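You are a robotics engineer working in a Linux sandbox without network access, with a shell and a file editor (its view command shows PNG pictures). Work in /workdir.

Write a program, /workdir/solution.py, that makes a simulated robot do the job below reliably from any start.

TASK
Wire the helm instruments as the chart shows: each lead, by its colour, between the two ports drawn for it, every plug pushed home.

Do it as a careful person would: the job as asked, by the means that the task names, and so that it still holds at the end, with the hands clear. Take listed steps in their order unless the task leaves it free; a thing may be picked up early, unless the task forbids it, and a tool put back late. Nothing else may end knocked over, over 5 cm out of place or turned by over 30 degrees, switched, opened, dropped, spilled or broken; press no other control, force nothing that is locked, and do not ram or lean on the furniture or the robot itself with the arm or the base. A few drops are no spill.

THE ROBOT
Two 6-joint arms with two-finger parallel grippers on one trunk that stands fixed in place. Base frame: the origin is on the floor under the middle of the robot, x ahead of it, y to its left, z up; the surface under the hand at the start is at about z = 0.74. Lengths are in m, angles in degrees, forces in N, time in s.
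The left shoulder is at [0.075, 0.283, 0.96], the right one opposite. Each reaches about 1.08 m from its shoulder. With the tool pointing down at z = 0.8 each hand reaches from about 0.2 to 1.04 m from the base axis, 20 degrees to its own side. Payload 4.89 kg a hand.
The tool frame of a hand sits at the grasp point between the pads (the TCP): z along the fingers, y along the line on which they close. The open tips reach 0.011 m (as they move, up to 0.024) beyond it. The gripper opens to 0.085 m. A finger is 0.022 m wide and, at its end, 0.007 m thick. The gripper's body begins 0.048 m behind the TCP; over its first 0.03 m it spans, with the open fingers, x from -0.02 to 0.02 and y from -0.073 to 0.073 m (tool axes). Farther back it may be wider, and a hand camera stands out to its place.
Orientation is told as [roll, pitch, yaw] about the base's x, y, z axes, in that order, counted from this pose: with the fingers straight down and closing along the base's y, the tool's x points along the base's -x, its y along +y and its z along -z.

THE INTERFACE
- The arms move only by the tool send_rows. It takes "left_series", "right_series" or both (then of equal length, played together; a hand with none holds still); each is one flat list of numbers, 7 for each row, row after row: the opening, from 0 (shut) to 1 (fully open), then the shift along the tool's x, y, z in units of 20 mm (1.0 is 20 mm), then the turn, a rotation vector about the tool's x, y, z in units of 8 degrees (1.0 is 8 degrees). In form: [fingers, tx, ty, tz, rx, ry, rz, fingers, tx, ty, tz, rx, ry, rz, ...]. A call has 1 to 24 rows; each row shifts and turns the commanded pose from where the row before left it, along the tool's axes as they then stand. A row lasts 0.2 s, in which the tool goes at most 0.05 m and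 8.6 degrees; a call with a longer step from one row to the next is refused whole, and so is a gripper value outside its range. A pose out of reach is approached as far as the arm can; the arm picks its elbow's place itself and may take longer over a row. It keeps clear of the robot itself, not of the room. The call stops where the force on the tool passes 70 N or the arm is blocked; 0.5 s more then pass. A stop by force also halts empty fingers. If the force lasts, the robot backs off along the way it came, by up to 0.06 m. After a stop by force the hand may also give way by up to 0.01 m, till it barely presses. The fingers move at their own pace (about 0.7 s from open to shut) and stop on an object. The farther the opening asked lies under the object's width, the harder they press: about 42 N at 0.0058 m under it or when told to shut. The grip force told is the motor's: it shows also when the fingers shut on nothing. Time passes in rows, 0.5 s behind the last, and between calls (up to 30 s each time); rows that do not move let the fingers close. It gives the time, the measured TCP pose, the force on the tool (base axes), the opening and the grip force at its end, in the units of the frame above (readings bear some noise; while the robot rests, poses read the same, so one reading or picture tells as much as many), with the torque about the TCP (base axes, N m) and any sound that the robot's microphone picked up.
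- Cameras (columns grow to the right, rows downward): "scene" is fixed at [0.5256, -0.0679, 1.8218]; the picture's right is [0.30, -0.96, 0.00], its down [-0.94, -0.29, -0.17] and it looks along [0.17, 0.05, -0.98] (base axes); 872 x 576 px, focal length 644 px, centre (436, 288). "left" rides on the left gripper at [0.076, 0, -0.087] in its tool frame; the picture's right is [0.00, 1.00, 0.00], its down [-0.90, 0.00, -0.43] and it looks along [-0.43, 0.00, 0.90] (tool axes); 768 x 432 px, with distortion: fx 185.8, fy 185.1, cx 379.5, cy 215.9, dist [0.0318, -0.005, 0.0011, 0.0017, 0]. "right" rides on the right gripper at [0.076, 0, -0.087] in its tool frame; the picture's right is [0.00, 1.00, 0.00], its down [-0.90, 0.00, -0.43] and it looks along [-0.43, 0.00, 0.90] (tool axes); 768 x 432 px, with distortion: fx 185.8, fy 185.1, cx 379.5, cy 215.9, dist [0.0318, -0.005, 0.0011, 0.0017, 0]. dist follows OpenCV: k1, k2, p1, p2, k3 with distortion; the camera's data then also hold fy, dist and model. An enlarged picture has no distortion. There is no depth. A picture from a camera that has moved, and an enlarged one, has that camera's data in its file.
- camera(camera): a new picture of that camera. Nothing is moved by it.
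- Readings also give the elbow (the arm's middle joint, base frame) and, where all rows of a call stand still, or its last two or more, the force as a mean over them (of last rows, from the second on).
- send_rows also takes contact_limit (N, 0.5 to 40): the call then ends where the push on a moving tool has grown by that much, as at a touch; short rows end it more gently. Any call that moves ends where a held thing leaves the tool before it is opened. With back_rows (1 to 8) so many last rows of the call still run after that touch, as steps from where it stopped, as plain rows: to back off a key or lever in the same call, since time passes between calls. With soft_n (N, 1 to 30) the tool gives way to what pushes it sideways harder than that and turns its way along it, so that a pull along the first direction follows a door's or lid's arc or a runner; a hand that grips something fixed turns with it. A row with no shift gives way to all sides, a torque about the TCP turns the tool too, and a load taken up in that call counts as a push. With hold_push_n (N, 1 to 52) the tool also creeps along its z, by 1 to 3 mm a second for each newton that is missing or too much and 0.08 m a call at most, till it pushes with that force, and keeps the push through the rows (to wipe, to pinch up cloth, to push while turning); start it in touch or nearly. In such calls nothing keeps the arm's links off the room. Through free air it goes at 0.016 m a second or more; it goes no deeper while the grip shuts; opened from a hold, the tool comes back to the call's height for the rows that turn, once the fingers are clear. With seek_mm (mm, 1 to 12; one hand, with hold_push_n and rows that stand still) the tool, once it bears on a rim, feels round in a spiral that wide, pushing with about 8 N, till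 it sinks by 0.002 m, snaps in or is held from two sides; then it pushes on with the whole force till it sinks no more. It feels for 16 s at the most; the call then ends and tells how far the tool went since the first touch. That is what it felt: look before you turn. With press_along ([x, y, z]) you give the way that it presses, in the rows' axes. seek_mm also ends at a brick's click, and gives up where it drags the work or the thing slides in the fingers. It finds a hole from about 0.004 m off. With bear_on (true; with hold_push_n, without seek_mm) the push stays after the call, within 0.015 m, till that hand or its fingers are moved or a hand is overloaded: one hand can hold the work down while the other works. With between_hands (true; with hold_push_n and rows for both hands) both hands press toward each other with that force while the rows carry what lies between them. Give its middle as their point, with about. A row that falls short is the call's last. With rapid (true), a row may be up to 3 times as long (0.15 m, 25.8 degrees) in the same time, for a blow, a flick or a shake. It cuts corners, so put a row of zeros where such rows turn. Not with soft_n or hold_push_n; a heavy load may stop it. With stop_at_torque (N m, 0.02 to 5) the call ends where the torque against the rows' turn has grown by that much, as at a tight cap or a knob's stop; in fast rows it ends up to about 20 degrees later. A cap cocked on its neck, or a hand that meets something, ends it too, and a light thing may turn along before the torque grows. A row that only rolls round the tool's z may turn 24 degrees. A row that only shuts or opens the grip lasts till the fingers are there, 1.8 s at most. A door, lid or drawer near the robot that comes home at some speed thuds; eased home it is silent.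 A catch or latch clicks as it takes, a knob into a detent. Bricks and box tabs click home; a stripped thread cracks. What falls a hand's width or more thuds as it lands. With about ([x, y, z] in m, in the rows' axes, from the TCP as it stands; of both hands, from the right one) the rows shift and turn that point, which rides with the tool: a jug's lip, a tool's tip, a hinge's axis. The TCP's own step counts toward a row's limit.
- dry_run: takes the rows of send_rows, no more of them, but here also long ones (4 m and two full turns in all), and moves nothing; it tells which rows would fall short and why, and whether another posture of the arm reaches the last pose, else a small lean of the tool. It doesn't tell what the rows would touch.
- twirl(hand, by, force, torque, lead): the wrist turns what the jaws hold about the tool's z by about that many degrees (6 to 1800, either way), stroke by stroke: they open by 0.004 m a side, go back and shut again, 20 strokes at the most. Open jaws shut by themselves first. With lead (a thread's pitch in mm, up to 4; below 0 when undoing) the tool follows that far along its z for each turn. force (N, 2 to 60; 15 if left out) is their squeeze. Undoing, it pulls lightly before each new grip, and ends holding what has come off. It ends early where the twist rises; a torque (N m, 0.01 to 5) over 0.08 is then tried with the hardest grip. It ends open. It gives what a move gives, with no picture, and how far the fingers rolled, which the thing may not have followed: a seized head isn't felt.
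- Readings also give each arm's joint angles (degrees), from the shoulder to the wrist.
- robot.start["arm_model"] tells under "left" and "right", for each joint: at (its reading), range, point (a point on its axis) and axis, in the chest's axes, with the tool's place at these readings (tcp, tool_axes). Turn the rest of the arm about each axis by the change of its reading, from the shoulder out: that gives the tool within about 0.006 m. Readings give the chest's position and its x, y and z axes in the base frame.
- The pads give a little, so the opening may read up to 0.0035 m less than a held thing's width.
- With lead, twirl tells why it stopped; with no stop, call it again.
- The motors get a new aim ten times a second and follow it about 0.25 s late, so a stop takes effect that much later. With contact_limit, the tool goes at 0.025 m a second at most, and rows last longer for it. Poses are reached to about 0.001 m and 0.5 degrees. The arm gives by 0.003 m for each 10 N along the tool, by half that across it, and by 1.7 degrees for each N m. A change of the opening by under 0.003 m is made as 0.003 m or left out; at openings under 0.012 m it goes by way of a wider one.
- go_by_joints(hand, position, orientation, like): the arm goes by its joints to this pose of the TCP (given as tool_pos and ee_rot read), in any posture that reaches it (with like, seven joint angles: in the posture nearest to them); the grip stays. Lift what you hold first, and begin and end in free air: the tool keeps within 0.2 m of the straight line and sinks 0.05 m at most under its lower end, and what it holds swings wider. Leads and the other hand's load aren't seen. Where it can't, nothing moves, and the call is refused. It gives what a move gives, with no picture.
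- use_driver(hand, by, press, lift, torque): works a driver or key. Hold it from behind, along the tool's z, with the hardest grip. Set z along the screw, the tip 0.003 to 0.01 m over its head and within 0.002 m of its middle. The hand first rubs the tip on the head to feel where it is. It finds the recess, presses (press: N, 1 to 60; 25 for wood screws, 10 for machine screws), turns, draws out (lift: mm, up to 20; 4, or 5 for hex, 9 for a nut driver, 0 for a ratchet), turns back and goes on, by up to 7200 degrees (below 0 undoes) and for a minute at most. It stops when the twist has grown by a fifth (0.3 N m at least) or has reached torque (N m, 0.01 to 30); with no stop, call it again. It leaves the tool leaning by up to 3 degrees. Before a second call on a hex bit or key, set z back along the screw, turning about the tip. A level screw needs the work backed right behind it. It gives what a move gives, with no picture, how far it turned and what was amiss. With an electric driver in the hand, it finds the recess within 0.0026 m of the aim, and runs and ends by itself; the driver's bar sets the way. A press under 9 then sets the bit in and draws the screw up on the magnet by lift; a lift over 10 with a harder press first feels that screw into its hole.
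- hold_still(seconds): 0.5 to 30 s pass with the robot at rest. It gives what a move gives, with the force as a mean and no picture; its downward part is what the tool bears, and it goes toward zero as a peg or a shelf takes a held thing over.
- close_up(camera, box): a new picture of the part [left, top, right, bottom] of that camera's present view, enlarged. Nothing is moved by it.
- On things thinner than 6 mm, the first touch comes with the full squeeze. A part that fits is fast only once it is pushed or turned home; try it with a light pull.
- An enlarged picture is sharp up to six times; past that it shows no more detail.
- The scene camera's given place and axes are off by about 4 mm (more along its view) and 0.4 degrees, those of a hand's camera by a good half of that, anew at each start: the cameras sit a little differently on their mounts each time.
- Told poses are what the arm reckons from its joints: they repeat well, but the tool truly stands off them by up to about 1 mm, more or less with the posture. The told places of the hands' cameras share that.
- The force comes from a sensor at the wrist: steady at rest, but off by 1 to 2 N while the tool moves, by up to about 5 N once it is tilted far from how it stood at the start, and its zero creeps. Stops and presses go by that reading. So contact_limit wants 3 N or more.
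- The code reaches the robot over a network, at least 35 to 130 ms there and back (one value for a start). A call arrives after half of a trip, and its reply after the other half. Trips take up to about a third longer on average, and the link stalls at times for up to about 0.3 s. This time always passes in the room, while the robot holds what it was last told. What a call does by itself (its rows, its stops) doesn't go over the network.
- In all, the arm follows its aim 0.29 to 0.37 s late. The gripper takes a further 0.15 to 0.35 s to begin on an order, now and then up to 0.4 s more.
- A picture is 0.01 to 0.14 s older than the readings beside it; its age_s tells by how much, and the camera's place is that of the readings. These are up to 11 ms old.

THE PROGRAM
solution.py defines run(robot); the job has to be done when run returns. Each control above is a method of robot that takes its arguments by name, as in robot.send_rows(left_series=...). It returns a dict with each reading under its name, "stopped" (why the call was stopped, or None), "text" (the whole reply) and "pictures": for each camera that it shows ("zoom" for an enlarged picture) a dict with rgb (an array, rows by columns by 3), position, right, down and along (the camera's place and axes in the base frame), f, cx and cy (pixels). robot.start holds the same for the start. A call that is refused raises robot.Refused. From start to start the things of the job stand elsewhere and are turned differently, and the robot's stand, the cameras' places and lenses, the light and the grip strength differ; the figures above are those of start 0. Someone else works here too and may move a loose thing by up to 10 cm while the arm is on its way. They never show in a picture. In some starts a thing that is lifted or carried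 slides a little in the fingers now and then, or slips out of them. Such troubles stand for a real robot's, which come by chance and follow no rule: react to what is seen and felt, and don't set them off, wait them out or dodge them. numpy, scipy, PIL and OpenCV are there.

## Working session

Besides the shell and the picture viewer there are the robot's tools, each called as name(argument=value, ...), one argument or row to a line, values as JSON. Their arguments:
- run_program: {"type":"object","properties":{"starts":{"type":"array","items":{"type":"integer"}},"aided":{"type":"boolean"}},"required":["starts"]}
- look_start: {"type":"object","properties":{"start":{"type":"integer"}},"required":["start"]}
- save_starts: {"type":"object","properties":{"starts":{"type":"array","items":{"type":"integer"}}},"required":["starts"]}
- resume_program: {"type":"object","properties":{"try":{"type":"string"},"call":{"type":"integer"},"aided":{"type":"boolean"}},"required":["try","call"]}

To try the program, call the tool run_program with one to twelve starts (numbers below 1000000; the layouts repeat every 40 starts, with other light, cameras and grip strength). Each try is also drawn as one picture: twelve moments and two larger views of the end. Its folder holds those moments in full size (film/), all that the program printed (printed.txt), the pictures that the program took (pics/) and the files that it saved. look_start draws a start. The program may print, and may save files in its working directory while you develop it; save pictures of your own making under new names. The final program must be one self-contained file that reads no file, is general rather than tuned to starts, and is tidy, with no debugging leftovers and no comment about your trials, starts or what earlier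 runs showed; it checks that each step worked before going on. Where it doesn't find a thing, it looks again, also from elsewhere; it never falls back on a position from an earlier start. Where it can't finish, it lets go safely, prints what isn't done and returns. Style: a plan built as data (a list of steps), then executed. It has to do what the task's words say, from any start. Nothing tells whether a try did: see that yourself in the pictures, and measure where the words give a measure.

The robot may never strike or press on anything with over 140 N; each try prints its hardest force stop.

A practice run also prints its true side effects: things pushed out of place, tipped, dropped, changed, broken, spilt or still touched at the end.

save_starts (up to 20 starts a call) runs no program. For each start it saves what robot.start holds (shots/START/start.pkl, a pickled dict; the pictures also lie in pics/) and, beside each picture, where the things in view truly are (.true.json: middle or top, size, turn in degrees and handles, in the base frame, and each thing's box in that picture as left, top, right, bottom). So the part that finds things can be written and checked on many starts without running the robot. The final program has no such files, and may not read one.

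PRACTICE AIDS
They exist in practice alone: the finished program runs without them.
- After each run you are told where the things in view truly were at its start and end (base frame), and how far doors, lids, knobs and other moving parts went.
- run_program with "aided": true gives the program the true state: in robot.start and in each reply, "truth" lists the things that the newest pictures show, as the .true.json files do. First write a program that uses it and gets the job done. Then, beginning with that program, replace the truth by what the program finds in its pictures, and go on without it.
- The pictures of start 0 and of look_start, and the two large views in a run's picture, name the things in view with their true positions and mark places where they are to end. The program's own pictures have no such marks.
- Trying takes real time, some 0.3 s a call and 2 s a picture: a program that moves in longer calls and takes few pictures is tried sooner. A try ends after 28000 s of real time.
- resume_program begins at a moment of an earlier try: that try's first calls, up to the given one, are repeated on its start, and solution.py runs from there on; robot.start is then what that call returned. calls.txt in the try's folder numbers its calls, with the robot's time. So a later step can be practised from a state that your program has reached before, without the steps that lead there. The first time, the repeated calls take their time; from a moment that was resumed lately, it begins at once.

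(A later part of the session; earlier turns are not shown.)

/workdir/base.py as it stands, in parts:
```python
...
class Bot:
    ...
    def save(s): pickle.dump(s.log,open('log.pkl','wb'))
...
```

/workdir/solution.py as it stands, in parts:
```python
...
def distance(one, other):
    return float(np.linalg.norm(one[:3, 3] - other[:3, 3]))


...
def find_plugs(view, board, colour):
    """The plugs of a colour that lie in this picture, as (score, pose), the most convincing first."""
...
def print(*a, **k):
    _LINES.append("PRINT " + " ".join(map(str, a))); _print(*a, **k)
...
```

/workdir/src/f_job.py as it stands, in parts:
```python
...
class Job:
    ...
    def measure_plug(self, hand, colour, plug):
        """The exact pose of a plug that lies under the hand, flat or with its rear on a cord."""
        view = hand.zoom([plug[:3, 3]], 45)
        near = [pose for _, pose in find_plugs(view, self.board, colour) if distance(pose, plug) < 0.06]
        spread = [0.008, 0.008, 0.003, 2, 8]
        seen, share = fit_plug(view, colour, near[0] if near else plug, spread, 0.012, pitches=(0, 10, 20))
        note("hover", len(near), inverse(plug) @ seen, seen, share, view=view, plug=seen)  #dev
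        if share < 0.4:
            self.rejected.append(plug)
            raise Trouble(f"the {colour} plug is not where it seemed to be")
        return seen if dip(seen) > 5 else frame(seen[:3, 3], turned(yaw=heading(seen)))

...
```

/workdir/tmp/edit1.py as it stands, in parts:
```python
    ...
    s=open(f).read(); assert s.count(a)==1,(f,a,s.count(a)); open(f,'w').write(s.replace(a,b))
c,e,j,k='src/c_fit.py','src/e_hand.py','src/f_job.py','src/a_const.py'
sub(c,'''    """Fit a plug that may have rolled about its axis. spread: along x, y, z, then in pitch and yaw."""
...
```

```bash
cd /workdir && python3 - <<'E'
p='src/f_job.py'
s=open(p).read()
old='''        near = [pose for _, pose in find_plugs(view, self.board, colour) if distance(pose, plug) < 0.06]
'''
new='''        near = [pose for score, pose in find_plugs(view, self.board, colour)
                if score > 0.55 and distance(pose, plug) < 0.06]
'''
assert old in s
s=s.replace(old,new)
old='''        if share < 0.4:
            self.rejected.append(plug)
'''
new='''        if share < (0.4 if near else 0.7):
            self.rejected.append(plug)
'''
assert old in s
s=s.replace(old,new)
open(p,'w').write(s)
E
python3 build.py final && awk 'length>120' solution.py | wc -l; grep -nE 'note\(|#dev|FAULT|truth|open\(' solution.py; python3 -c "import ast;ast.parse(open('solution.py').read())"; diff tmp/sol_v015.py solution.py; wc -l solution.py; md5sum solution.py; cat src/a_head.py src/a_const.py src/g_main.py
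```

```text
0
444,445c444,446
<     peaks = np.argwhere((core == ndimage.maximum_filter(core, 15)) & (core > 0.2))
<     peaks = sorted(peaks, key=lambda peak: -core[tuple(peak)])[:30]
---
>     contrast = core - ndimage.uniform_filter(shade.clip(0), 41)
>     peaks = np.argwhere((core == ndimage.maximum_filter(core, 15)) & (core > 0.15))
>     peaks = sorted(peaks, key=lambda peak: -contrast[tuple(peak)])[:30]
755c756,757
<         near = [pose for _, pose in find_plugs(view, self.board, colour) if distance(pose, plug) < 0.06]
---
>         near = [pose for score, pose in find_plugs(view, self.board, colour)
>                 if score > 0.55 and distance(pose, plug) < 0.06]
758c760
<         if share < 0.4:
---
>         if share < (0.4 if near else 0.7):
1083 solution.py
56b53a547849722e76f4b9ceee02e7fa  solution.py
"""Wire the helm instruments: four coloured leads, each between the two ports that the chart gives.

The hand cameras find the instrument board by its row of ports, and the plugs by their colour. For each plug one hand
picks it up, sights it on its port and pushes it home, while the other hand holds the loose board down.
"""
import re
from dataclasses import dataclass, replace
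from functools import partial
from itertools import product
from typing import Callable

import cv2
import numpy as np
from scipy import ndimage
from scipy.optimize import least_squares, minimize
from scipy.spatial.transform import Rotation

# The chart: each lead's colour and the two ports drawn for it.
CHART = {
    "green": ("RADIO DATA", "PLOTTER DATA"),
    "blue": ("SOUNDER DEPTH", "PLOTTER DEPTH"),
    "yellow": ("AERIAL GPS", "PLOTTER GPS"),
    "red": ("SUPPLY 12 V", "PLOTTER POWER"),
}

# The board's frame: origin on the row of ports, x into the instruments, y to the left, z up. Lengths in m.
PORTS = {
    "SUPPLY 12 V": 0.3441, "SUPPLY 24 V": 0.2936, "RADIO SPEAKER": 0.2077, "RADIO DATA": 0.1418,
    "PLOTTER GPS": 0.0508, "PLOTTER POWER": -0.0025, "PLOTTER DEPTH": -0.057, "PLOTTER DATA": -0.111,
    "SOUNDER PROBE": -0.1973, "SOUNDER DEPTH": -0.2533, "AERIAL GPS": -0.343,
}
MAT_LEVEL, TOP_LEVEL = -0.045, 0.065
MAT_DEPTH, MAT_HALF = 0.245, 0.37
PORTS_OVER_TABLE = 0.057
RING_RADIUS, HOLE_RADIUS, HOLE_PROUD = 0.0115, 0.00495, 0.00045

# A plug's frame: origin in the middle of its eight-sided body, x toward the pin.
BODY_RADIUS, BODY_HALF, PIN_LENGTH, BOOT_LENGTH = 0.008, 0.0147, 0.011, 0.012

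# The robot.
TABLE_HEIGHT = 0.74
FULL_OPENING = 0.085
PAD_WIDTH, PAD_THICKNESS, PAD_CORNER = 0.0216, 0.007, (0.0103, 0.0088)
OPEN_TIP, SHUT_TIP = 0.0106, 0.0238
ARM_STIFFNESS = 3300.0
MOST_STRETCH = 0.80

# The way of working.
TILT = 20.0
PICK_OPENING = 0.027
ENTRY_DEPTH, HOME_GAP, BLOCKED_GAP = 0.0045, 0.0014, 0.0035
TRAVEL_HEIGHT = 0.945
STEADYING_FORCE, ENTRY_PUSH, MOST_PUSH = 35.0, 18.0, 48.0
ATTEMPTS = 8
# Where the hands look from, in the board's frame: both hands' x, the left hand's y, the right hand's y.
LOOKOUTS = [(-0.24, 0.2, -0.2), (-0.18, 0.32, -0.04), (-0.18, 0.04, -0.32), (-0.32, 0.3, -0.3)]


# ---------------------------------------------------------------- the plan

@dataclass(frozen=True)
class Step:
    action: Callable
    arguments: tuple = ()


def make_plan():
    """Each lead goes first to its port nearer the board's middle, which leaves slack for its other end."""
    ends = [(colour, name) for colour, names in CHART.items()
            for name in sorted(names, key=lambda each: abs(PORTS[each]))]
    return [Step(Job.calibrate),
            *(Step(Job.connect, end) for end in ends),
            *(Step(Job.check, end) for end in sorted(ends, key=lambda end: PORTS[end[1]])),
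            Step(Job.rest)]


def works(robot, action):
    try:
        action()
    except (Trouble, robot.Refused) as trouble:
        print(f"Trouble: {trouble}.")
        return False
    return True


def carry_out(robot, job, step):
    """Try a step until it works or the attempts are used up. Either way the hands end empty and off the board."""
    for attempt in range(ATTEMPTS):
        note("STEP", step.action.__name__, *step.arguments, attempt)  #dev
        done = works(robot, partial(step.action, job, attempt, *step.arguments))
        works(robot, job.withdraw)
        if done:
            return


def run(robot):
    job = Job(robot)
    for step in make_plan():
        carry_out(robot, job, step)
    missing = [f"{colour} in {name}" for colour, names in CHART.items() for name in names if name not in job.home]
    print("Not done: " + ", ".join(missing) if missing else "All leads are wired.")
```

run_program(
  starts=[20001],
)

```text
start 20001: the program ran to its end; ended at 817 s after 380 calls; force stops 0; side effects: none; picture: runs/017_start20001/film.png
truly, at the start (base frame, m): red instrument lead middle [0.669, -0.032, 0.755]; red instrument plug middle [0.666, 0.253, 0.76], turned 2.0 degrees; red instrument plug middle [0.672, -0.316, 0.76], turned 2.0 degrees; yellow instrument lead middle [0.712, 0.059, 0.755]; yellow instrument plug middle [0.71, 0.343, 0.76], turned 2.0 degrees; yellow instrument plug middle [0.716, -0.226, 0.76], turned 2.0 degrees; blue instrument lead middle [0.758, -0.011, 0.755]; blue instrument plug middle [0.756, 0.274, 0.76], turned 2.0 degrees; blue instrument plug middle [0.762, -0.295, 0.76], turned 2.0 degrees; green instrument lead middle [0.803, 0.079, 0.755]; green instrument plug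 middle [0.8, 0.364, 0.76], turned 2.0 degrees; green instrument plug middle [0.806, -0.205, 0.76], turned 2.0 degrees
truly, at the end (base frame, m): red instrument lead middle [0.769, 0.178, 0.771]; red instrument plug middle [0.877, 0.375, 0.797], turned -103.0 degrees; red instrument plug middle [0.883, 0.027, 0.797], turned -81.0 degrees; yellow instrument lead middle [0.782, -0.103, 0.772]; yellow instrument plug middle [0.882, 0.081, 0.797], turned -81.0 degrees; yellow instrument plug middle [0.888, -0.311, 0.797], turned -93.0 degrees; blue instrument lead middle [0.792, -0.059, 0.77]; blue instrument plug middle [0.884, -0.026, 0.797], turned -96.0 degrees; blue instrument plug middle [0.887, -0.223, 0.797], turned -98.0 degrees; green instrument lead middle [0.764, 0.006, 0.771]; green instrument plug middle [0.88, 0.172, 0.796], turned -71.0 degrees; green instrument plug middle [0.884, -0.081, 0.797], turned 100.0 degrees
truly, parts that move: watermaker seacock turns from 0 (shut) to 90 (open) degrees: -0 at the start, -0 to -0 on the way, -0 at the end
Trouble: the yellow plug is not home in AERIAL GPS.
All leads are wired.
```

run_program(
  starts=[70001,81243,92447,103657,214875,325990,436122,547369,658418,769546,870691,981759],
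)

```text
start 70001: the program ran to its end; ended at 715 s after 341 calls; force stops 0; side effects: none; picture: runs/018_start70001/film.png
truly, at the start (base frame, m): red instrument lead middle [0.669, -0.031, 0.755]; red instrument plug middle [0.666, 0.253, 0.76], turned 2.0 degrees; red instrument plug middle [0.672, -0.316, 0.76], turned 2.0 degrees; yellow instrument lead middle [0.712, 0.059, 0.755]; yellow instrument plug middle [0.71, 0.343, 0.76], turned 2.0 degrees; yellow instrument plug middle [0.716, -0.226, 0.76], turned 2.0 degrees; blue instrument lead middle [0.758, -0.011, 0.755]; blue instrument plug middle [0.756, 0.274, 0.76], turned 2.0 degrees; blue instrument plug middle [0.762, -0.295, 0.76], turned 2.0 degrees; green instrument lead middle [0.803, 0.08, 0.755]; green instrument plug middle [0.8, 0.364, 0.76], turned 2.0 degrees; green instrument plug middle [0.806, -0.205, 0.76], turned 2.0 degrees
truly, at the end (base frame, m): red instrument lead middle [0.767, 0.179, 0.77]; red instrument plug middle [0.877, 0.375, 0.797], turned -87.0 degrees; red instrument plug middle [0.88, 0.027, 0.797], turned -91.0 degrees; yellow instrument lead middle [0.777, -0.102, 0.772]; yellow instrument plug middle [0.879, 0.081, 0.797], turned -71.0 degrees; yellow instrument plug middle [0.883, -0.311, 0.797], turned -94.0 degrees; blue instrument lead middle [0.787, -0.058, 0.77]; blue instrument plug middle [0.88, -0.026, 0.797], turned -93.0 degrees; blue instrument plug middle [0.882, -0.222, 0.797], turned -99.0 degrees; green instrument lead middle [0.76, 0.008, 0.771]; green instrument plug middle [0.878, 0.172, 0.796], turned -70.0 degrees; green instrument plug middle [0.881, -0.081, 0.797], turned 100.0 degrees
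truly, parts that move: watermaker seacock turns from 0 (shut) to 90 (open) degrees: -0 at the start, -0 to -0 on the way, -0 at the end
All leads are wired.

start 81243: the program ran to its end; ended at 711 s after 342 calls; force stops 0; side effects: none; picture: runs/018_start81243/film.png
truly, at the start (base frame, m): red instrument lead middle [0.569, -0.006, 0.755]; red instrument plug middle [0.568, 0.279, 0.76], turned 1.0 degrees; red instrument plug middle [0.57, -0.29, 0.76], turned 1.0 degrees; yellow instrument lead middle [0.613, 0.084, 0.755]; yellow instrument plug middle [0.613, 0.369, 0.76], turned 1.0 degrees; yellow instrument plug middle [0.615, -0.2, 0.76], turned 1.0 degrees; blue instrument lead middle [0.658, 0.014, 0.755]; blue instrument plug middle [0.658, 0.299, 0.76], turned 1.0 degrees; blue instrument plug middle [0.66, -0.27, 0.76], turned 1.0 degrees; green instrument lead middle [0.704, 0.104, 0.755]; green instrument plug middle [0.703, 0.389, 0.76], turned 1.0 degrees; green instrument plug middle [0.705, -0.18, 0.76], turned 1.0 degrees
truly, at the end (base frame, m): red instrument lead middle [0.669, 0.203, 0.771]; red instrument plug middle [0.78, 0.399, 0.797], turned -108.0 degrees; red instrument plug middle [0.78, 0.051, 0.797], turned -25.0 degrees; yellow instrument lead middle [0.677, -0.076, 0.772]; yellow instrument plug middle [0.78, 0.105, 0.797], turned -66.0 degrees; yellow instrument plug middle [0.78, -0.287, 0.797], turned -94.0 degrees; blue instrument lead middle [0.686, -0.035, 0.77]; blue instrument plug middle [0.78, -0.002, 0.797], turned -105.0 degrees; blue instrument plug middle [0.78, -0.199, 0.797], turned -97.0 degrees; green instrument lead middle [0.66, 0.033, 0.771]; green instrument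 plug middle [0.78, 0.196, 0.797], turned -72.0 degrees; green instrument plug middle [0.78, -0.057, 0.797], turned 102.0 degrees
truly, parts that move: watermaker seacock turns from 0 (shut) to 90 (open) degrees: -0 at the start, -0 to -0 on the way, -0 at the end
All leads are wired.

start 92447: the program ran to its end; ended at 781 s after 389 calls; force stops 0; side effects: none; picture: runs/018_start92447/film.png
truly, at the start (base frame, m): red instrument lead middle [0.508, 0.025, 0.755]; red instrument plug middle [0.509, 0.309, 0.76], turned 1.0 degrees; red instrument plug middle [0.508, -0.26, 0.76], turned 1.0 degrees; yellow instrument lead middle [0.553, 0.115, 0.755]; yellow instrument plug middle [0.555, 0.399, 0.76], turned 1.0 degrees; yellow instrument plug middle [0.553, -0.17, 0.76], turned 1.0 degrees; blue instrument lead middle [0.598, 0.044, 0.755]; blue instrument plug middle [0.599, 0.329, 0.76], turned 1.0 degrees; blue instrument plug middle [0.598, -0.24, 0.76], turned 1.0 degrees; green instrument lead middle [0.644, 0.134, 0.755]; green instrument plug middle [0.645, 0.418, 0.76], turned 1.0 degrees; green instrument plug middle [0.643, -0.151, 0.76], turned 1.0 degrees
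truly, at the end (base frame, m): red instrument lead middle [0.613, 0.231, 0.771]; red instrument plug middle [0.722, 0.428, 0.797], turned -111.0 degrees; red instrument plug middle [0.726, 0.08, 0.797], turned 76.0 degrees; yellow instrument lead middle [0.623, -0.05, 0.771]; yellow instrument plug middle [0.725, 0.134, 0.797], turned -49.0 degrees; yellow instrument plug middle [0.729, -0.258, 0.797], turned -96.0 degrees; blue instrument lead middle [0.635, -0.005, 0.77]; blue instrument plug middle [0.726, 0.027, 0.797], turned 114.0 degrees; blue instrument plug middle [0.728, -0.17, 0.797], turned -96.0 degrees; green instrument lead middle [0.607, 0.059, 0.771]; green instrument plug middle [0.724, 0.225, 0.797], turned -73.0 degrees; green instrument plug middle [0.727, -0.028, 0.797], turned 102.0 degrees
truly, parts that move: watermaker seacock turns from 0 (shut) to 90 (open) degrees: -0 at the start, -0 to -0 on the way, -0 at the end
Trouble: the yellow plug is not home in AERIAL GPS.
All leads are wired.

start 103657: the program ran to its end; ended at 736 s after 350 calls; force stops 0; side effects: none; picture: runs/018_start103657/film.png
truly, at the start (base frame, m): red instrument lead middle [0.575, -0.074, 0.755]; red instrument plug middle [0.571, 0.21, 0.76], turned 2.0 degrees; red instrument plug middle [0.579, -0.359, 0.76], turned 2.0 degrees; yellow instrument lead middle [0.618, 0.016, 0.755]; yellow instrument plug middle [0.614, 0.301, 0.76], turned 2.0 degrees; yellow instrument plug middle [0.623, -0.268, 0.76], turned 2.0 degrees; blue instrument lead middle [0.664, -0.054, 0.755]; blue instrument plug middle [0.66, 0.231, 0.76], turned 2.0 degrees; blue instrument plug middle [0.669, -0.338, 0.76], turned 2.0 degrees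; green instrument lead middle [0.708, 0.037, 0.755]; green instrument plug middle [0.704, 0.322, 0.76], turned 2.0 degrees; green instrument plug middle [0.713, -0.247, 0.76], turned 2.0 degrees; helm instrument board middle [0.714, -0.013, 0.803], turned -89.0 degrees
truly, at the end (base frame, m): red instrument lead middle [0.672, 0.136, 0.771]; red instrument plug middle [0.781, 0.333, 0.797], turned -100.0 degrees; red instrument plug middle [0.785, -0.015, 0.797], turned -91.0 degrees; yellow instrument lead middle [0.683, -0.145, 0.772]; yellow instrument plug middle [0.785, 0.039, 0.797], turned -43.0 degrees; yellow instrument plug middle [0.79, -0.353, 0.797], turned -94.0 degrees; blue instrument lead middle [0.692, -0.101, 0.77]; blue instrument plug middle [0.786, -0.068, 0.797], turned -100.0 degrees; blue instrument plug middle [0.789, -0.265, 0.796], turned -99.0 degrees; green instrument lead middle [0.666, -0.036, 0.771]; green instrument plug middle [0.783, 0.13, 0.797], turned -63.0 degrees; green instrument plug middle [0.787, -0.123, 0.797], turned 100.0 degrees
truly, parts that move: watermaker seacock turns from 0 (shut) to 90 (open) degrees: -0 at the start, -0 to -0 on the way, -0 at the end
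All leads are wired.

start 214875: the program ran to its end; ended at 733 s after 344 calls; force stops 0; side effects: none; picture: runs/018_start214875/film.png
truly, at the start (base frame, m): red instrument lead middle [0.63, -0.16, 0.755]; red instrument plug middle [0.629, 0.124, 0.76], turned 1.0 degrees; red instrument plug middle [0.63, -0.445, 0.76], turned 1.0 degrees; yellow instrument lead middle [0.674, -0.07, 0.755]; yellow instrument plug middle [0.674, 0.214, 0.76], turned 1.0 degrees; yellow instrument plug middle [0.675, -0.355, 0.76], turned 1.0 degrees; blue instrument lead middle [0.719, -0.14, 0.755]; blue instrument plug middle [0.719, 0.144, 0.76], turned 1.0 degrees; blue instrument plug middle [0.72, -0.425, 0.76], turned 1.0 degrees; green instrument lead middle [0.765, -0.05, 0.755]; green instrument plug middle [0.765, 0.234, 0.76], turned 2.0 degrees; green instrument plug middle [0.765, -0.335, 0.76], turned 1.0 degrees
truly, at the end (base frame, m): red instrument lead middle [0.73, 0.049, 0.771]; red instrument plug middle [0.841, 0.244, 0.797], turned -97.0 degrees; red instrument plug middle [0.841, -0.103, 0.797], turned -74.0 degrees; yellow instrument lead middle [0.738, -0.232, 0.771]; yellow instrument plug middle [0.841, -0.05, 0.797], turned 83.0 degrees; yellow instrument plug middle [0.841, -0.442, 0.797], turned -95.0 degrees; blue instrument lead middle [0.75, -0.188, 0.77]; blue instrument plug middle [0.841, -0.157, 0.797], turned -106.0 degrees; blue instrument plug middle [0.841, -0.353, 0.797], turned -119.0 degrees; green instrument lead middle [0.722, -0.123, 0.771]; green instrument plug middle [0.841, 0.041, 0.796], turned -71.0 degrees; green instrument plug middle [0.841, -0.212, 0.797], turned 100.0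 degrees
truly, parts that move: watermaker seacock turns from 0 (shut) to 90 (open) degrees: -0 at the start, -0 to -0 on the way, -0 at the end
All leads are wired.

start 325990: the program ran to its end; ended at 734 s after 346 calls; force stops 0; side effects: none; picture: runs/018_start325990/film.png
truly, at the start (base frame, m): red instrument lead middle [0.566, -0.017, 0.755]; red instrument plug middle [0.56, 0.268, 0.76], turned 2.0 degrees; red instrument plug middle [0.572, -0.301, 0.76], turned 2.0 degrees; yellow instrument lead middle [0.609, 0.074, 0.755]; yellow instrument plug middle [0.604, 0.358, 0.76], turned 2.0 degrees; yellow instrument plug middle [0.615, -0.211, 0.76], turned 2.0 degrees; blue instrument lead middle [0.655, 0.004, 0.755]; blue instrument plug middle [0.65, 0.289, 0.76], turned 2.0 degrees; blue instrument plug middle [0.662, -0.28, 0.76], turned 2.0 degrees; green instrument lead middle [0.699, 0.095, 0.755]; green instrument plug middle [0.693, 0.38, 0.76], turned 2.0 degrees; green instrument plug middle [0.705, -0.189, 0.76], turned 2.0 degrees
truly, at the end (base frame, m): red instrument lead middle [0.662, 0.194, 0.771]; red instrument plug middle [0.77, 0.392, 0.797], turned -105.0 degrees; red instrument plug middle [0.776, 0.044, 0.797], turned 80.0 degrees; yellow instrument lead middle [0.676, -0.086, 0.772]; yellow instrument plug middle [0.775, 0.098, 0.797], turned -66.0 degrees; yellow instrument plug middle [0.783, -0.295, 0.797], turned -93.0 degrees; blue instrument lead middle [0.686, -0.042, 0.77]; blue instrument plug middle [0.777, -0.01, 0.797], turned -112.0 degrees; blue instrument plug middle [0.781, -0.206, 0.797], turned -106.0 degrees; green instrument lead middle [0.657, 0.023, 0.771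]; green instrument plug middle [0.774, 0.189, 0.797], turned -66.0 degrees; green instrument plug middle [0.778, -0.065, 0.797], turned 101.0 degrees
truly, parts that move: watermaker seacock turns from 0 (shut) to 90 (open) degrees: -0 at the start, -0 to -0 on the way, -0 at the end
All leads are wired.

start 436122: the program ran to its end; ended at 793 s after 354 calls; force stops 0; side effects: none; picture: runs/018_start436122/film.png
truly, at the start (base frame, m): red instrument lead middle [0.662, -0.162, 0.755]; red instrument plug middle [0.659, 0.123, 0.76], turned 2.0 degrees; red instrument plug middle [0.665, -0.446, 0.76], turned 2.0 degrees; yellow instrument lead middle [0.706, -0.071, 0.755]; yellow instrument plug middle [0.704, 0.213, 0.76], turned 2.0 degrees; yellow instrument plug middle [0.709, -0.356, 0.76], turned 2.0 degrees; blue instrument lead middle [0.751, -0.141, 0.755]; blue instrument plug middle [0.749, 0.143, 0.76], turned 2.0 degrees; blue instrument plug middle [0.754, -0.426, 0.76], turned 2.0 degrees; green instrument lead middle [0.796, -0.051, 0.755]; green instrument plug middle [0.794, 0.234, 0.76], turned 2.0 degrees; green instrument plug middle [0.799, -0.335, 0.76], turned 1.0 degrees
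truly, at the end (base frame, m): red instrument lead middle [0.76, 0.048, 0.771]; red instrument plug middle [0.871, 0.244, 0.797], turned -94.0 degrees; red instrument plug middle [0.873, -0.104, 0.797], turned 93.0 degrees; yellow instrument lead middle [0.77, -0.232, 0.772]; yellow instrument plug middle [0.873, -0.05, 0.797], turned -68.0 degrees; yellow instrument plug middle [0.875, -0.442, 0.797], turned -93.0 degrees; blue instrument lead middle [0.781, -0.19, 0.77]; blue instrument plug middle [0.873, -0.157, 0.797], turned -107.0 degrees; blue instrument plug middle [0.875, -0.354, 0.797], turned -99.0 degrees; green instrument lead middle [0.754, -0.122, 0.771]; green instrument plug middle [0.872, 0.041, 0.797], turned -73.0 degrees; green instrument plug middle [0.874, -0.212, 0.797], turned 99.0 degrees
truly, parts that move: watermaker seacock turns from 0 (shut) to 90 (open) degrees: -0 at the start, -0 to -0 on the way, -0 at the end
All leads are wired.

start 547369: the program ran to its end; ended at 724 s after 346 calls; force stops 0; side effects: none; picture: runs/018_start547369/film.png
truly, at the start (base frame, m): red instrument lead middle [0.518, -0.11, 0.755]; red instrument plug middle [0.514, 0.174, 0.76], turned 2.0 degrees; red instrument plug middle [0.521, -0.395, 0.76], turned 2.0 degrees; yellow instrument lead middle [0.561, -0.02, 0.755]; yellow instrument plug middle [0.559, 0.265, 0.76], turned 2.0 degrees; yellow instrument plug middle [0.565, -0.304, 0.76], turned 2.0 degrees; blue instrument lead middle [0.607, -0.09, 0.755]; blue instrument plug middle [0.604, 0.195, 0.76], turned 2.0 degrees; blue instrument plug middle [0.611, -0.374, 0.76], turned 2.0 degrees; green instrument lead middle [0.651, 0.001, 0.755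]; green instrument plug middle [0.649, 0.286, 0.76], turned 2.0 degrees; green instrument plug middle [0.655, -0.283, 0.76], turned 2.0 degrees; helm instrument board middle [0.657, -0.049, 0.803], turned -89.0 degrees
truly, at the end (base frame, m): red instrument lead middle [0.615, 0.1, 0.771]; red instrument plug middle [0.725, 0.296, 0.797], turned -156.0 degrees; red instrument plug middle [0.728, -0.051, 0.797], turned 91.0 degrees; yellow instrument lead middle [0.625, -0.181, 0.772]; yellow instrument plug middle [0.728, 0.002, 0.797], turned -48.0 degrees; yellow instrument plug middle [0.731, -0.39, 0.797], turned -94.0 degrees; blue instrument lead middle [0.634, -0.137, 0.77]; blue instrument plug middle [0.729, -0.105, 0.797], turned -105.0 degrees; blue instrument plug middle [0.73, -0.301, 0.797], turned -98.0 degrees; green instrument lead middle [0.609, -0.071, 0.771]; green instrument plug middle [0.727, 0.093, 0.797], turned -72.0 degrees; green instrument plug middle [0.729, -0.16, 0.797], turned 102.0 degrees
truly, parts that move: watermaker seacock turns from 0 (shut) to 90 (open) degrees: -0 at the start, -0 to -0 on the way, -0 at the end
All leads are wired.

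start 658418: the program ran to its end; ended at 789 s after 378 calls; force stops 0; side effects: none; picture: runs/018_start658418/film.png
truly, at the start (base frame, m): red instrument lead middle [0.572, -0.066, 0.755]; red instrument plug middle [0.575, 0.218, 0.76], turned 1.0 degrees; red instrument plug middle [0.569, -0.351, 0.76], turned 1.0 degrees; yellow instrument lead middle [0.617, 0.024, 0.755]; yellow instrument plug middle [0.621, 0.308, 0.76], turned 1.0 degrees; yellow instrument plug middle [0.615, -0.261, 0.76], turned 1.0 degrees; blue instrument lead middle [0.661, -0.047, 0.755]; blue instrument plug middle [0.665, 0.237, 0.76], turned 0.0 degrees; blue instrument plug middle [0.66, -0.332, 0.76], turned 0.0 degrees; green instrument lead middle [0.708, 0.042, 0.755]; green instrument plug middle [0.711, 0.327, 0.76], turned 1.0 degrees; green instrument plug middle [0.706, -0.242, 0.76], turned 0.0 degrees; helm instrument board middle [0.713, -0.008, 0.803], turned -91.0 degrees
truly, at the end (base frame, m): red instrument lead middle [0.682, 0.142, 0.771]; red instrument plug middle [0.799, 0.334, 0.797], turned -120.0 degrees; red instrument plug middle [0.791, -0.014, 0.797], turned 91.0 degrees; yellow instrument lead middle [0.681, -0.142, 0.77]; yellow instrument plug middle [0.792, 0.04, 0.797], turned -68.0 degrees; yellow instrument plug middle [0.782, -0.352, 0.797], turned -95.0 degrees; blue instrument lead middle [0.697, -0.096, 0.77]; blue instrument plug middle [0.789, -0.067, 0.797], turned -96.0 degrees; blue instrument plug middle [0.785, -0.264, 0.797], turned 148.0 degrees; green instrument lead middle [0.672, -0.031, 0.771]; green instrument plug middle [0.794, 0.131, 0.797], turned -74.0 degrees; green instrument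 plug middle [0.788, -0.122, 0.797], turned 99.0 degrees
truly, parts that move: watermaker seacock turns from 0 (shut) to 90 (open) degrees: -0 at the start, -0 to -0 on the way, -0 at the end
Trouble: the yellow plug is not home in PLOTTER GPS.
All leads are wired.

start 769546: the program ran to its end; ended at 753 s after 347 calls; force stops 0; side effects: none; picture: runs/018_start769546/film.png
truly, at the start (base frame, m): red instrument lead middle [0.558, -0.075, 0.755]; red instrument plug middle [0.561, 0.209, 0.76], turned 0.0 degrees; red instrument plug middle [0.555, -0.36, 0.76], turned 0.0 degrees; yellow instrument lead middle [0.604, 0.014, 0.755]; yellow instrument plug middle [0.607, 0.298, 0.76], turned 0.0 degrees; yellow instrument plug middle [0.601, -0.271, 0.76], turned 0.0 degrees; blue instrument lead middle [0.648, -0.057, 0.755]; blue instrument plug middle [0.651, 0.228, 0.76], turned 0.0 degrees; blue instrument plug middle [0.645, -0.341, 0.76], turned 0.0 degrees; green instrument lead middle [0.694, 0.033, 0.755]; green instrument plug middle [0.698, 0.317, 0.76], turned 1.0 degrees; green instrument plug middle [0.692, -0.252, 0.76], turned 0.0 degrees
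truly, at the end (base frame, m): red instrument lead middle [0.66, 0.133, 0.77]; red instrument plug middle [0.774, 0.327, 0.797], turned -89.0 degrees; red instrument plug middle [0.77, -0.021, 0.797], turned -95.0 degrees; yellow instrument lead middle [0.665, -0.149, 0.772]; yellow instrument plug middle [0.771, 0.032, 0.797], turned -64.0 degrees; yellow instrument plug middle [0.766, -0.36, 0.797], turned -95.0 degrees; blue instrument lead middle [0.675, -0.104, 0.77]; blue instrument plug middle [0.769, -0.075, 0.797], turned -115.0 degrees; blue instrument plug middle [0.767, -0.271, 0.797], turned -96.0 degrees; green instrument lead middle [0.65, -0.039, 0.771]; green instrument plug middle [0.772, 0.123, 0.797], turned -53.0 degrees; green instrument plug middle [0.769, -0.13, 0.797], turned 99.0 degrees
truly, parts that move: watermaker seacock turns from 0 (shut) to 90 (open) degrees: -0 at the start, -0 to -0 on the way, -0 at the end
All leads are wired.

start 870691: the program ran to its end; ended at 726 s after 342 calls; force stops 0; side effects: none; picture: runs/018_start870691/film.png
truly, at the start (base frame, m): red instrument lead middle [0.523, -0.071, 0.755]; red instrument plug middle [0.517, 0.214, 0.76], turned 2.0 degrees; red instrument plug middle [0.528, -0.355, 0.76], turned 2.0 degrees; yellow instrument lead middle [0.565, 0.02, 0.755]; yellow instrument plug middle [0.561, 0.305, 0.76], turned 2.0 degrees; yellow instrument plug middle [0.572, -0.264, 0.76], turned 2.0 degrees; blue instrument lead middle [0.612, -0.049, 0.755]; blue instrument plug middle [0.607, 0.235, 0.76], turned 2.0 degrees; blue instrument plug middle [0.618, -0.333, 0.76], turned 2.0 degrees; green instrument lead middle [0.655, 0.042, 0.755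]; green instrument plug middle [0.65, 0.326, 0.76], turned 2.0 degrees; green instrument plug middle [0.661, -0.243, 0.76], turned 2.0 degrees; helm instrument board middle [0.662, -0.008, 0.803], turned -89.0 degrees; wiring chart middle [0.944, -0.014, 0.873], turned -90.0 degrees
truly, at the end (base frame, m): red instrument lead middle [0.619, 0.14, 0.771]; red instrument plug middle [0.726, 0.338, 0.797], turned -108.0 degrees; red instrument plug middle [0.733, -0.01, 0.797], turned -94.0 degrees; yellow instrument lead middle [0.631, -0.141, 0.771]; yellow instrument plug middle [0.732, 0.044, 0.797], turned -71.0 degrees; yellow instrument plug middle [0.739, -0.349, 0.797], turned -93.0 degrees; blue instrument lead middle [0.641, -0.096, 0.77]; blue instrument plug middle [0.733, -0.063, 0.797], turned -107.0 degrees; blue instrument plug middle [0.737, -0.26, 0.797], turned -99.0 degrees; green instrument lead middle [0.613, -0.032, 0.771]; green instrument plug middle [0.73, 0.135, 0.797], turned -70.0 degrees; green instrument plug middle [0.735, -0.118, 0.797], turned 101.0 degrees
truly, parts that move: watermaker seacock turns from 0 (shut) to 90 (open) degrees: -0 at the start, -0 to -0 on the way, -0 at the end
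All leads are wired.

start 981759: the program ran to its end; ended at 688 s after 338 calls; force stops 0; side effects: none; picture: runs/018_start981759/film.png
truly, at the start (base frame, m): red instrument lead middle [0.58, -0.16, 0.755]; red instrument plug middle [0.579, 0.124, 0.76], turned 1.0 degrees; red instrument plug middle [0.58, -0.445, 0.76], turned 1.0 degrees; yellow instrument lead middle [0.624, -0.07, 0.755]; yellow instrument plug middle [0.624, 0.214, 0.76], turned 1.0 degrees; yellow instrument plug middle [0.625, -0.355, 0.76], turned 1.0 degrees; blue instrument lead middle [0.669, -0.14, 0.755]; blue instrument plug middle [0.669, 0.144, 0.76], turned 1.0 degrees; blue instrument plug middle [0.67, -0.425, 0.76], turned 1.0 degrees; green instrument lead middle [0.715, -0.05, 0.755]; green instrument plug middle [0.715, 0.234, 0.76], turned 2.0 degrees; green instrument plug middle [0.715, -0.335, 0.76], turned 1.0 degrees
truly, at the end (base frame, m): red instrument lead middle [0.679, 0.049, 0.771]; red instrument plug middle [0.791, 0.244, 0.797], turned -99.0 degrees; red instrument plug middle [0.791, -0.103, 0.797], turned -33.0 degrees; yellow instrument lead middle [0.688, -0.231, 0.772]; yellow instrument plug middle [0.791, -0.05, 0.797], turned -78.0 degrees; yellow instrument plug middle [0.791, -0.442, 0.797], turned -94.0 degrees; blue instrument lead middle [0.698, -0.189, 0.77]; blue instrument plug middle [0.791, -0.157, 0.797], turned -96.0 degrees; blue instrument plug middle [0.791, -0.353, 0.797], turned -100.0 degrees; green instrument lead middle [0.671, -0.122, 0.771]; green instrument plug middle [0.791, 0.041, 0.797], turned -73.0 degrees; green instrument plug middle [0.791, -0.212, 0.797], turned 101.0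 degrees
truly, parts that move: watermaker seacock turns from 0 (shut) to 90 (open) degrees: -0 at the start, -0 to -0 on the way, -0 at the end
All leads are wired.
```

```bash
cd /workdir && md5sum solution.py && ls runs/018_start70001 runs/018_start70001/film && cat runs/018_*/printed.txt && python3 - <<'E'
import numpy as np
# true end positions of the plugs, in the order red,red,yellow,yellow,blue,blue,green,green (from the run's reply)
E={
70001:[(877,375),(880,27),(879,81),(883,-311),(880,-26),(882,-222),(878,172),(881,-81)],
81243:[(780,399),(780,51),(780,105),(780,-287),(780,-2),(780,-199),(780,196),(780,-57)],
92447:[(722,428),(726,80),(725,134),(729,-258),(726,27),(728,-170),(724,225),(727,-28)],
103657:[(781,333),(785,-15),(785,39),(790,-353),(786,-68),(789,-265),(783,130),(787,-123)],
214875:[(841,244),(841,-103),(841,-50),(841,-442),(841,-157),(841,-353),(841,41),(841,-212)],
325990:[(770,392),(776,44),(775,98),(783,-295),(777,-10),(781,-206),(774,189),(778,-65)],
436122:[(871,244),(873,-104),(873,-50),(875,-442),(873,-157),(875,-354),(872,41),(874,-212)],
547369:[(725,296),(728,-51),(728,2),(731,-390),(729,-105),(730,-301),(727,93),(729,-160)],
658418:[(799,334),(791,-14),(792,40),(782,-352),(789,-67),(785,-264),(794,131),(788,-122)],
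769546:[(774,327),(770,-21),(771,32),(766,-360),(769,-75),(767,-271),(772,123),(769,-130)],
870691:[(726,338),(733,-10),(732,44),(739,-349),(733,-63),(737,-260),(730,135),(735,-118)],
981759:[(791,244),(791,-103),(791,-50),(791,-442),(791,-157),(791,-353),(791,41),(791,-212)]}
want=np.array([344.1,-2.5,50.8,-343,-57,-253.3,141.8,-111])
for k,v in E.items():
    p=np.array(v,float); c=p-p.mean(0); u=np.linalg.svd(c)[2]
    a=c@u[0]*np.sign(u[0][1]); off=c@u[1]
    print(k,'off the line max %.1f mm'%abs(off).max(),' along-row error max %.1f mm'%abs(a-(want-want.mean())).max())
E
```

```text
56b53a547849722e76f4b9ceee02e7fa  solution.py
runs/018_start70001:
calls.txt
film
film.png
pics
printed.txt
solution.py

runs/018_start70001/film:
00_0s.png
01_26s.png
02_66s.png
03_89s.png
04_123s.png
05_158s.png
06_223s.png
07_278s.png
08_348s.png
09_435s.png
10_609s.png
11_715s.png
All leads are wired.
All leads are wired.
All leads are wired.
All leads are wired.
All leads are wired.
Trouble: the yellow plug is not home in PLOTTER GPS.
All leads are wired.
All leads are wired.
All leads are wired.
All leads are wired.
All leads are wired.
Trouble: the yellow plug is not home in AERIAL GPS.
All leads are wired.
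All leads are wired.
70001 off the line max 0.5 mm  along-row error max 1.3 mm
81243 off the line max 0.0 mm  along-row error max 1.5 mm
92447 off the line max 0.4 mm  along-row error max 1.5 mm
103657 off the line max 0.4 mm  along-row error max 1.5 mm
214875 off the line max 0.0 mm  along-row error max 1.2 mm
325990 off the line max 0.4 mm  along-row error max 1.1 mm
436122 off the line max 0.4 mm  along-row error max 1.5 mm
547369 off the line max 0.4 mm  along-row error max 1.2 mm
658418 off the line max 0.5 mm  along-row error max 1.4 mm
769546 off the line max 0.4 mm  along-row error max 1.1 mm
870691 off the line max 0.6 mm  along-row error max 0.9 mm
981759 off the line max 0.0 mm  along-row error max 1.2 mm
```

```bash
cd /workdir && python3 - <<'E'
import glob,os
from PIL import Image, ImageDraw
runs=sorted(glob.glob('runs/018_*'),key=lambda s:int(s.split('start')[1]))
ims=[]
for r in runs:
    f=sorted(glob.glob(r+'/film/*.png'))[-1]
    im=Image.open(f).convert('RGB'); 
    ims.append((r,f,im))
print(ims[0][1],ims[0][2].size)
w=640;h=int(ims[0][2].size[1]*w/ims[0][2].size[0])
M=Image.new('RGB',(3*w,4*h))
for i,(r,f,im) in enumerate(ims):
    t=im.resize((w,h),Image.LANCZOS); ImageDraw.Draw(t).text((5,h-15),os.path.basename(r),fill=(255,0,255))
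    M.paste(t,((i%3)*w,(i//3)*h))
M.save('tmp/ends018.png');print(M.size)
E
```

```text
runs/018_start70001/film/11_715s.png (640, 400)
(1920, 1600)
```

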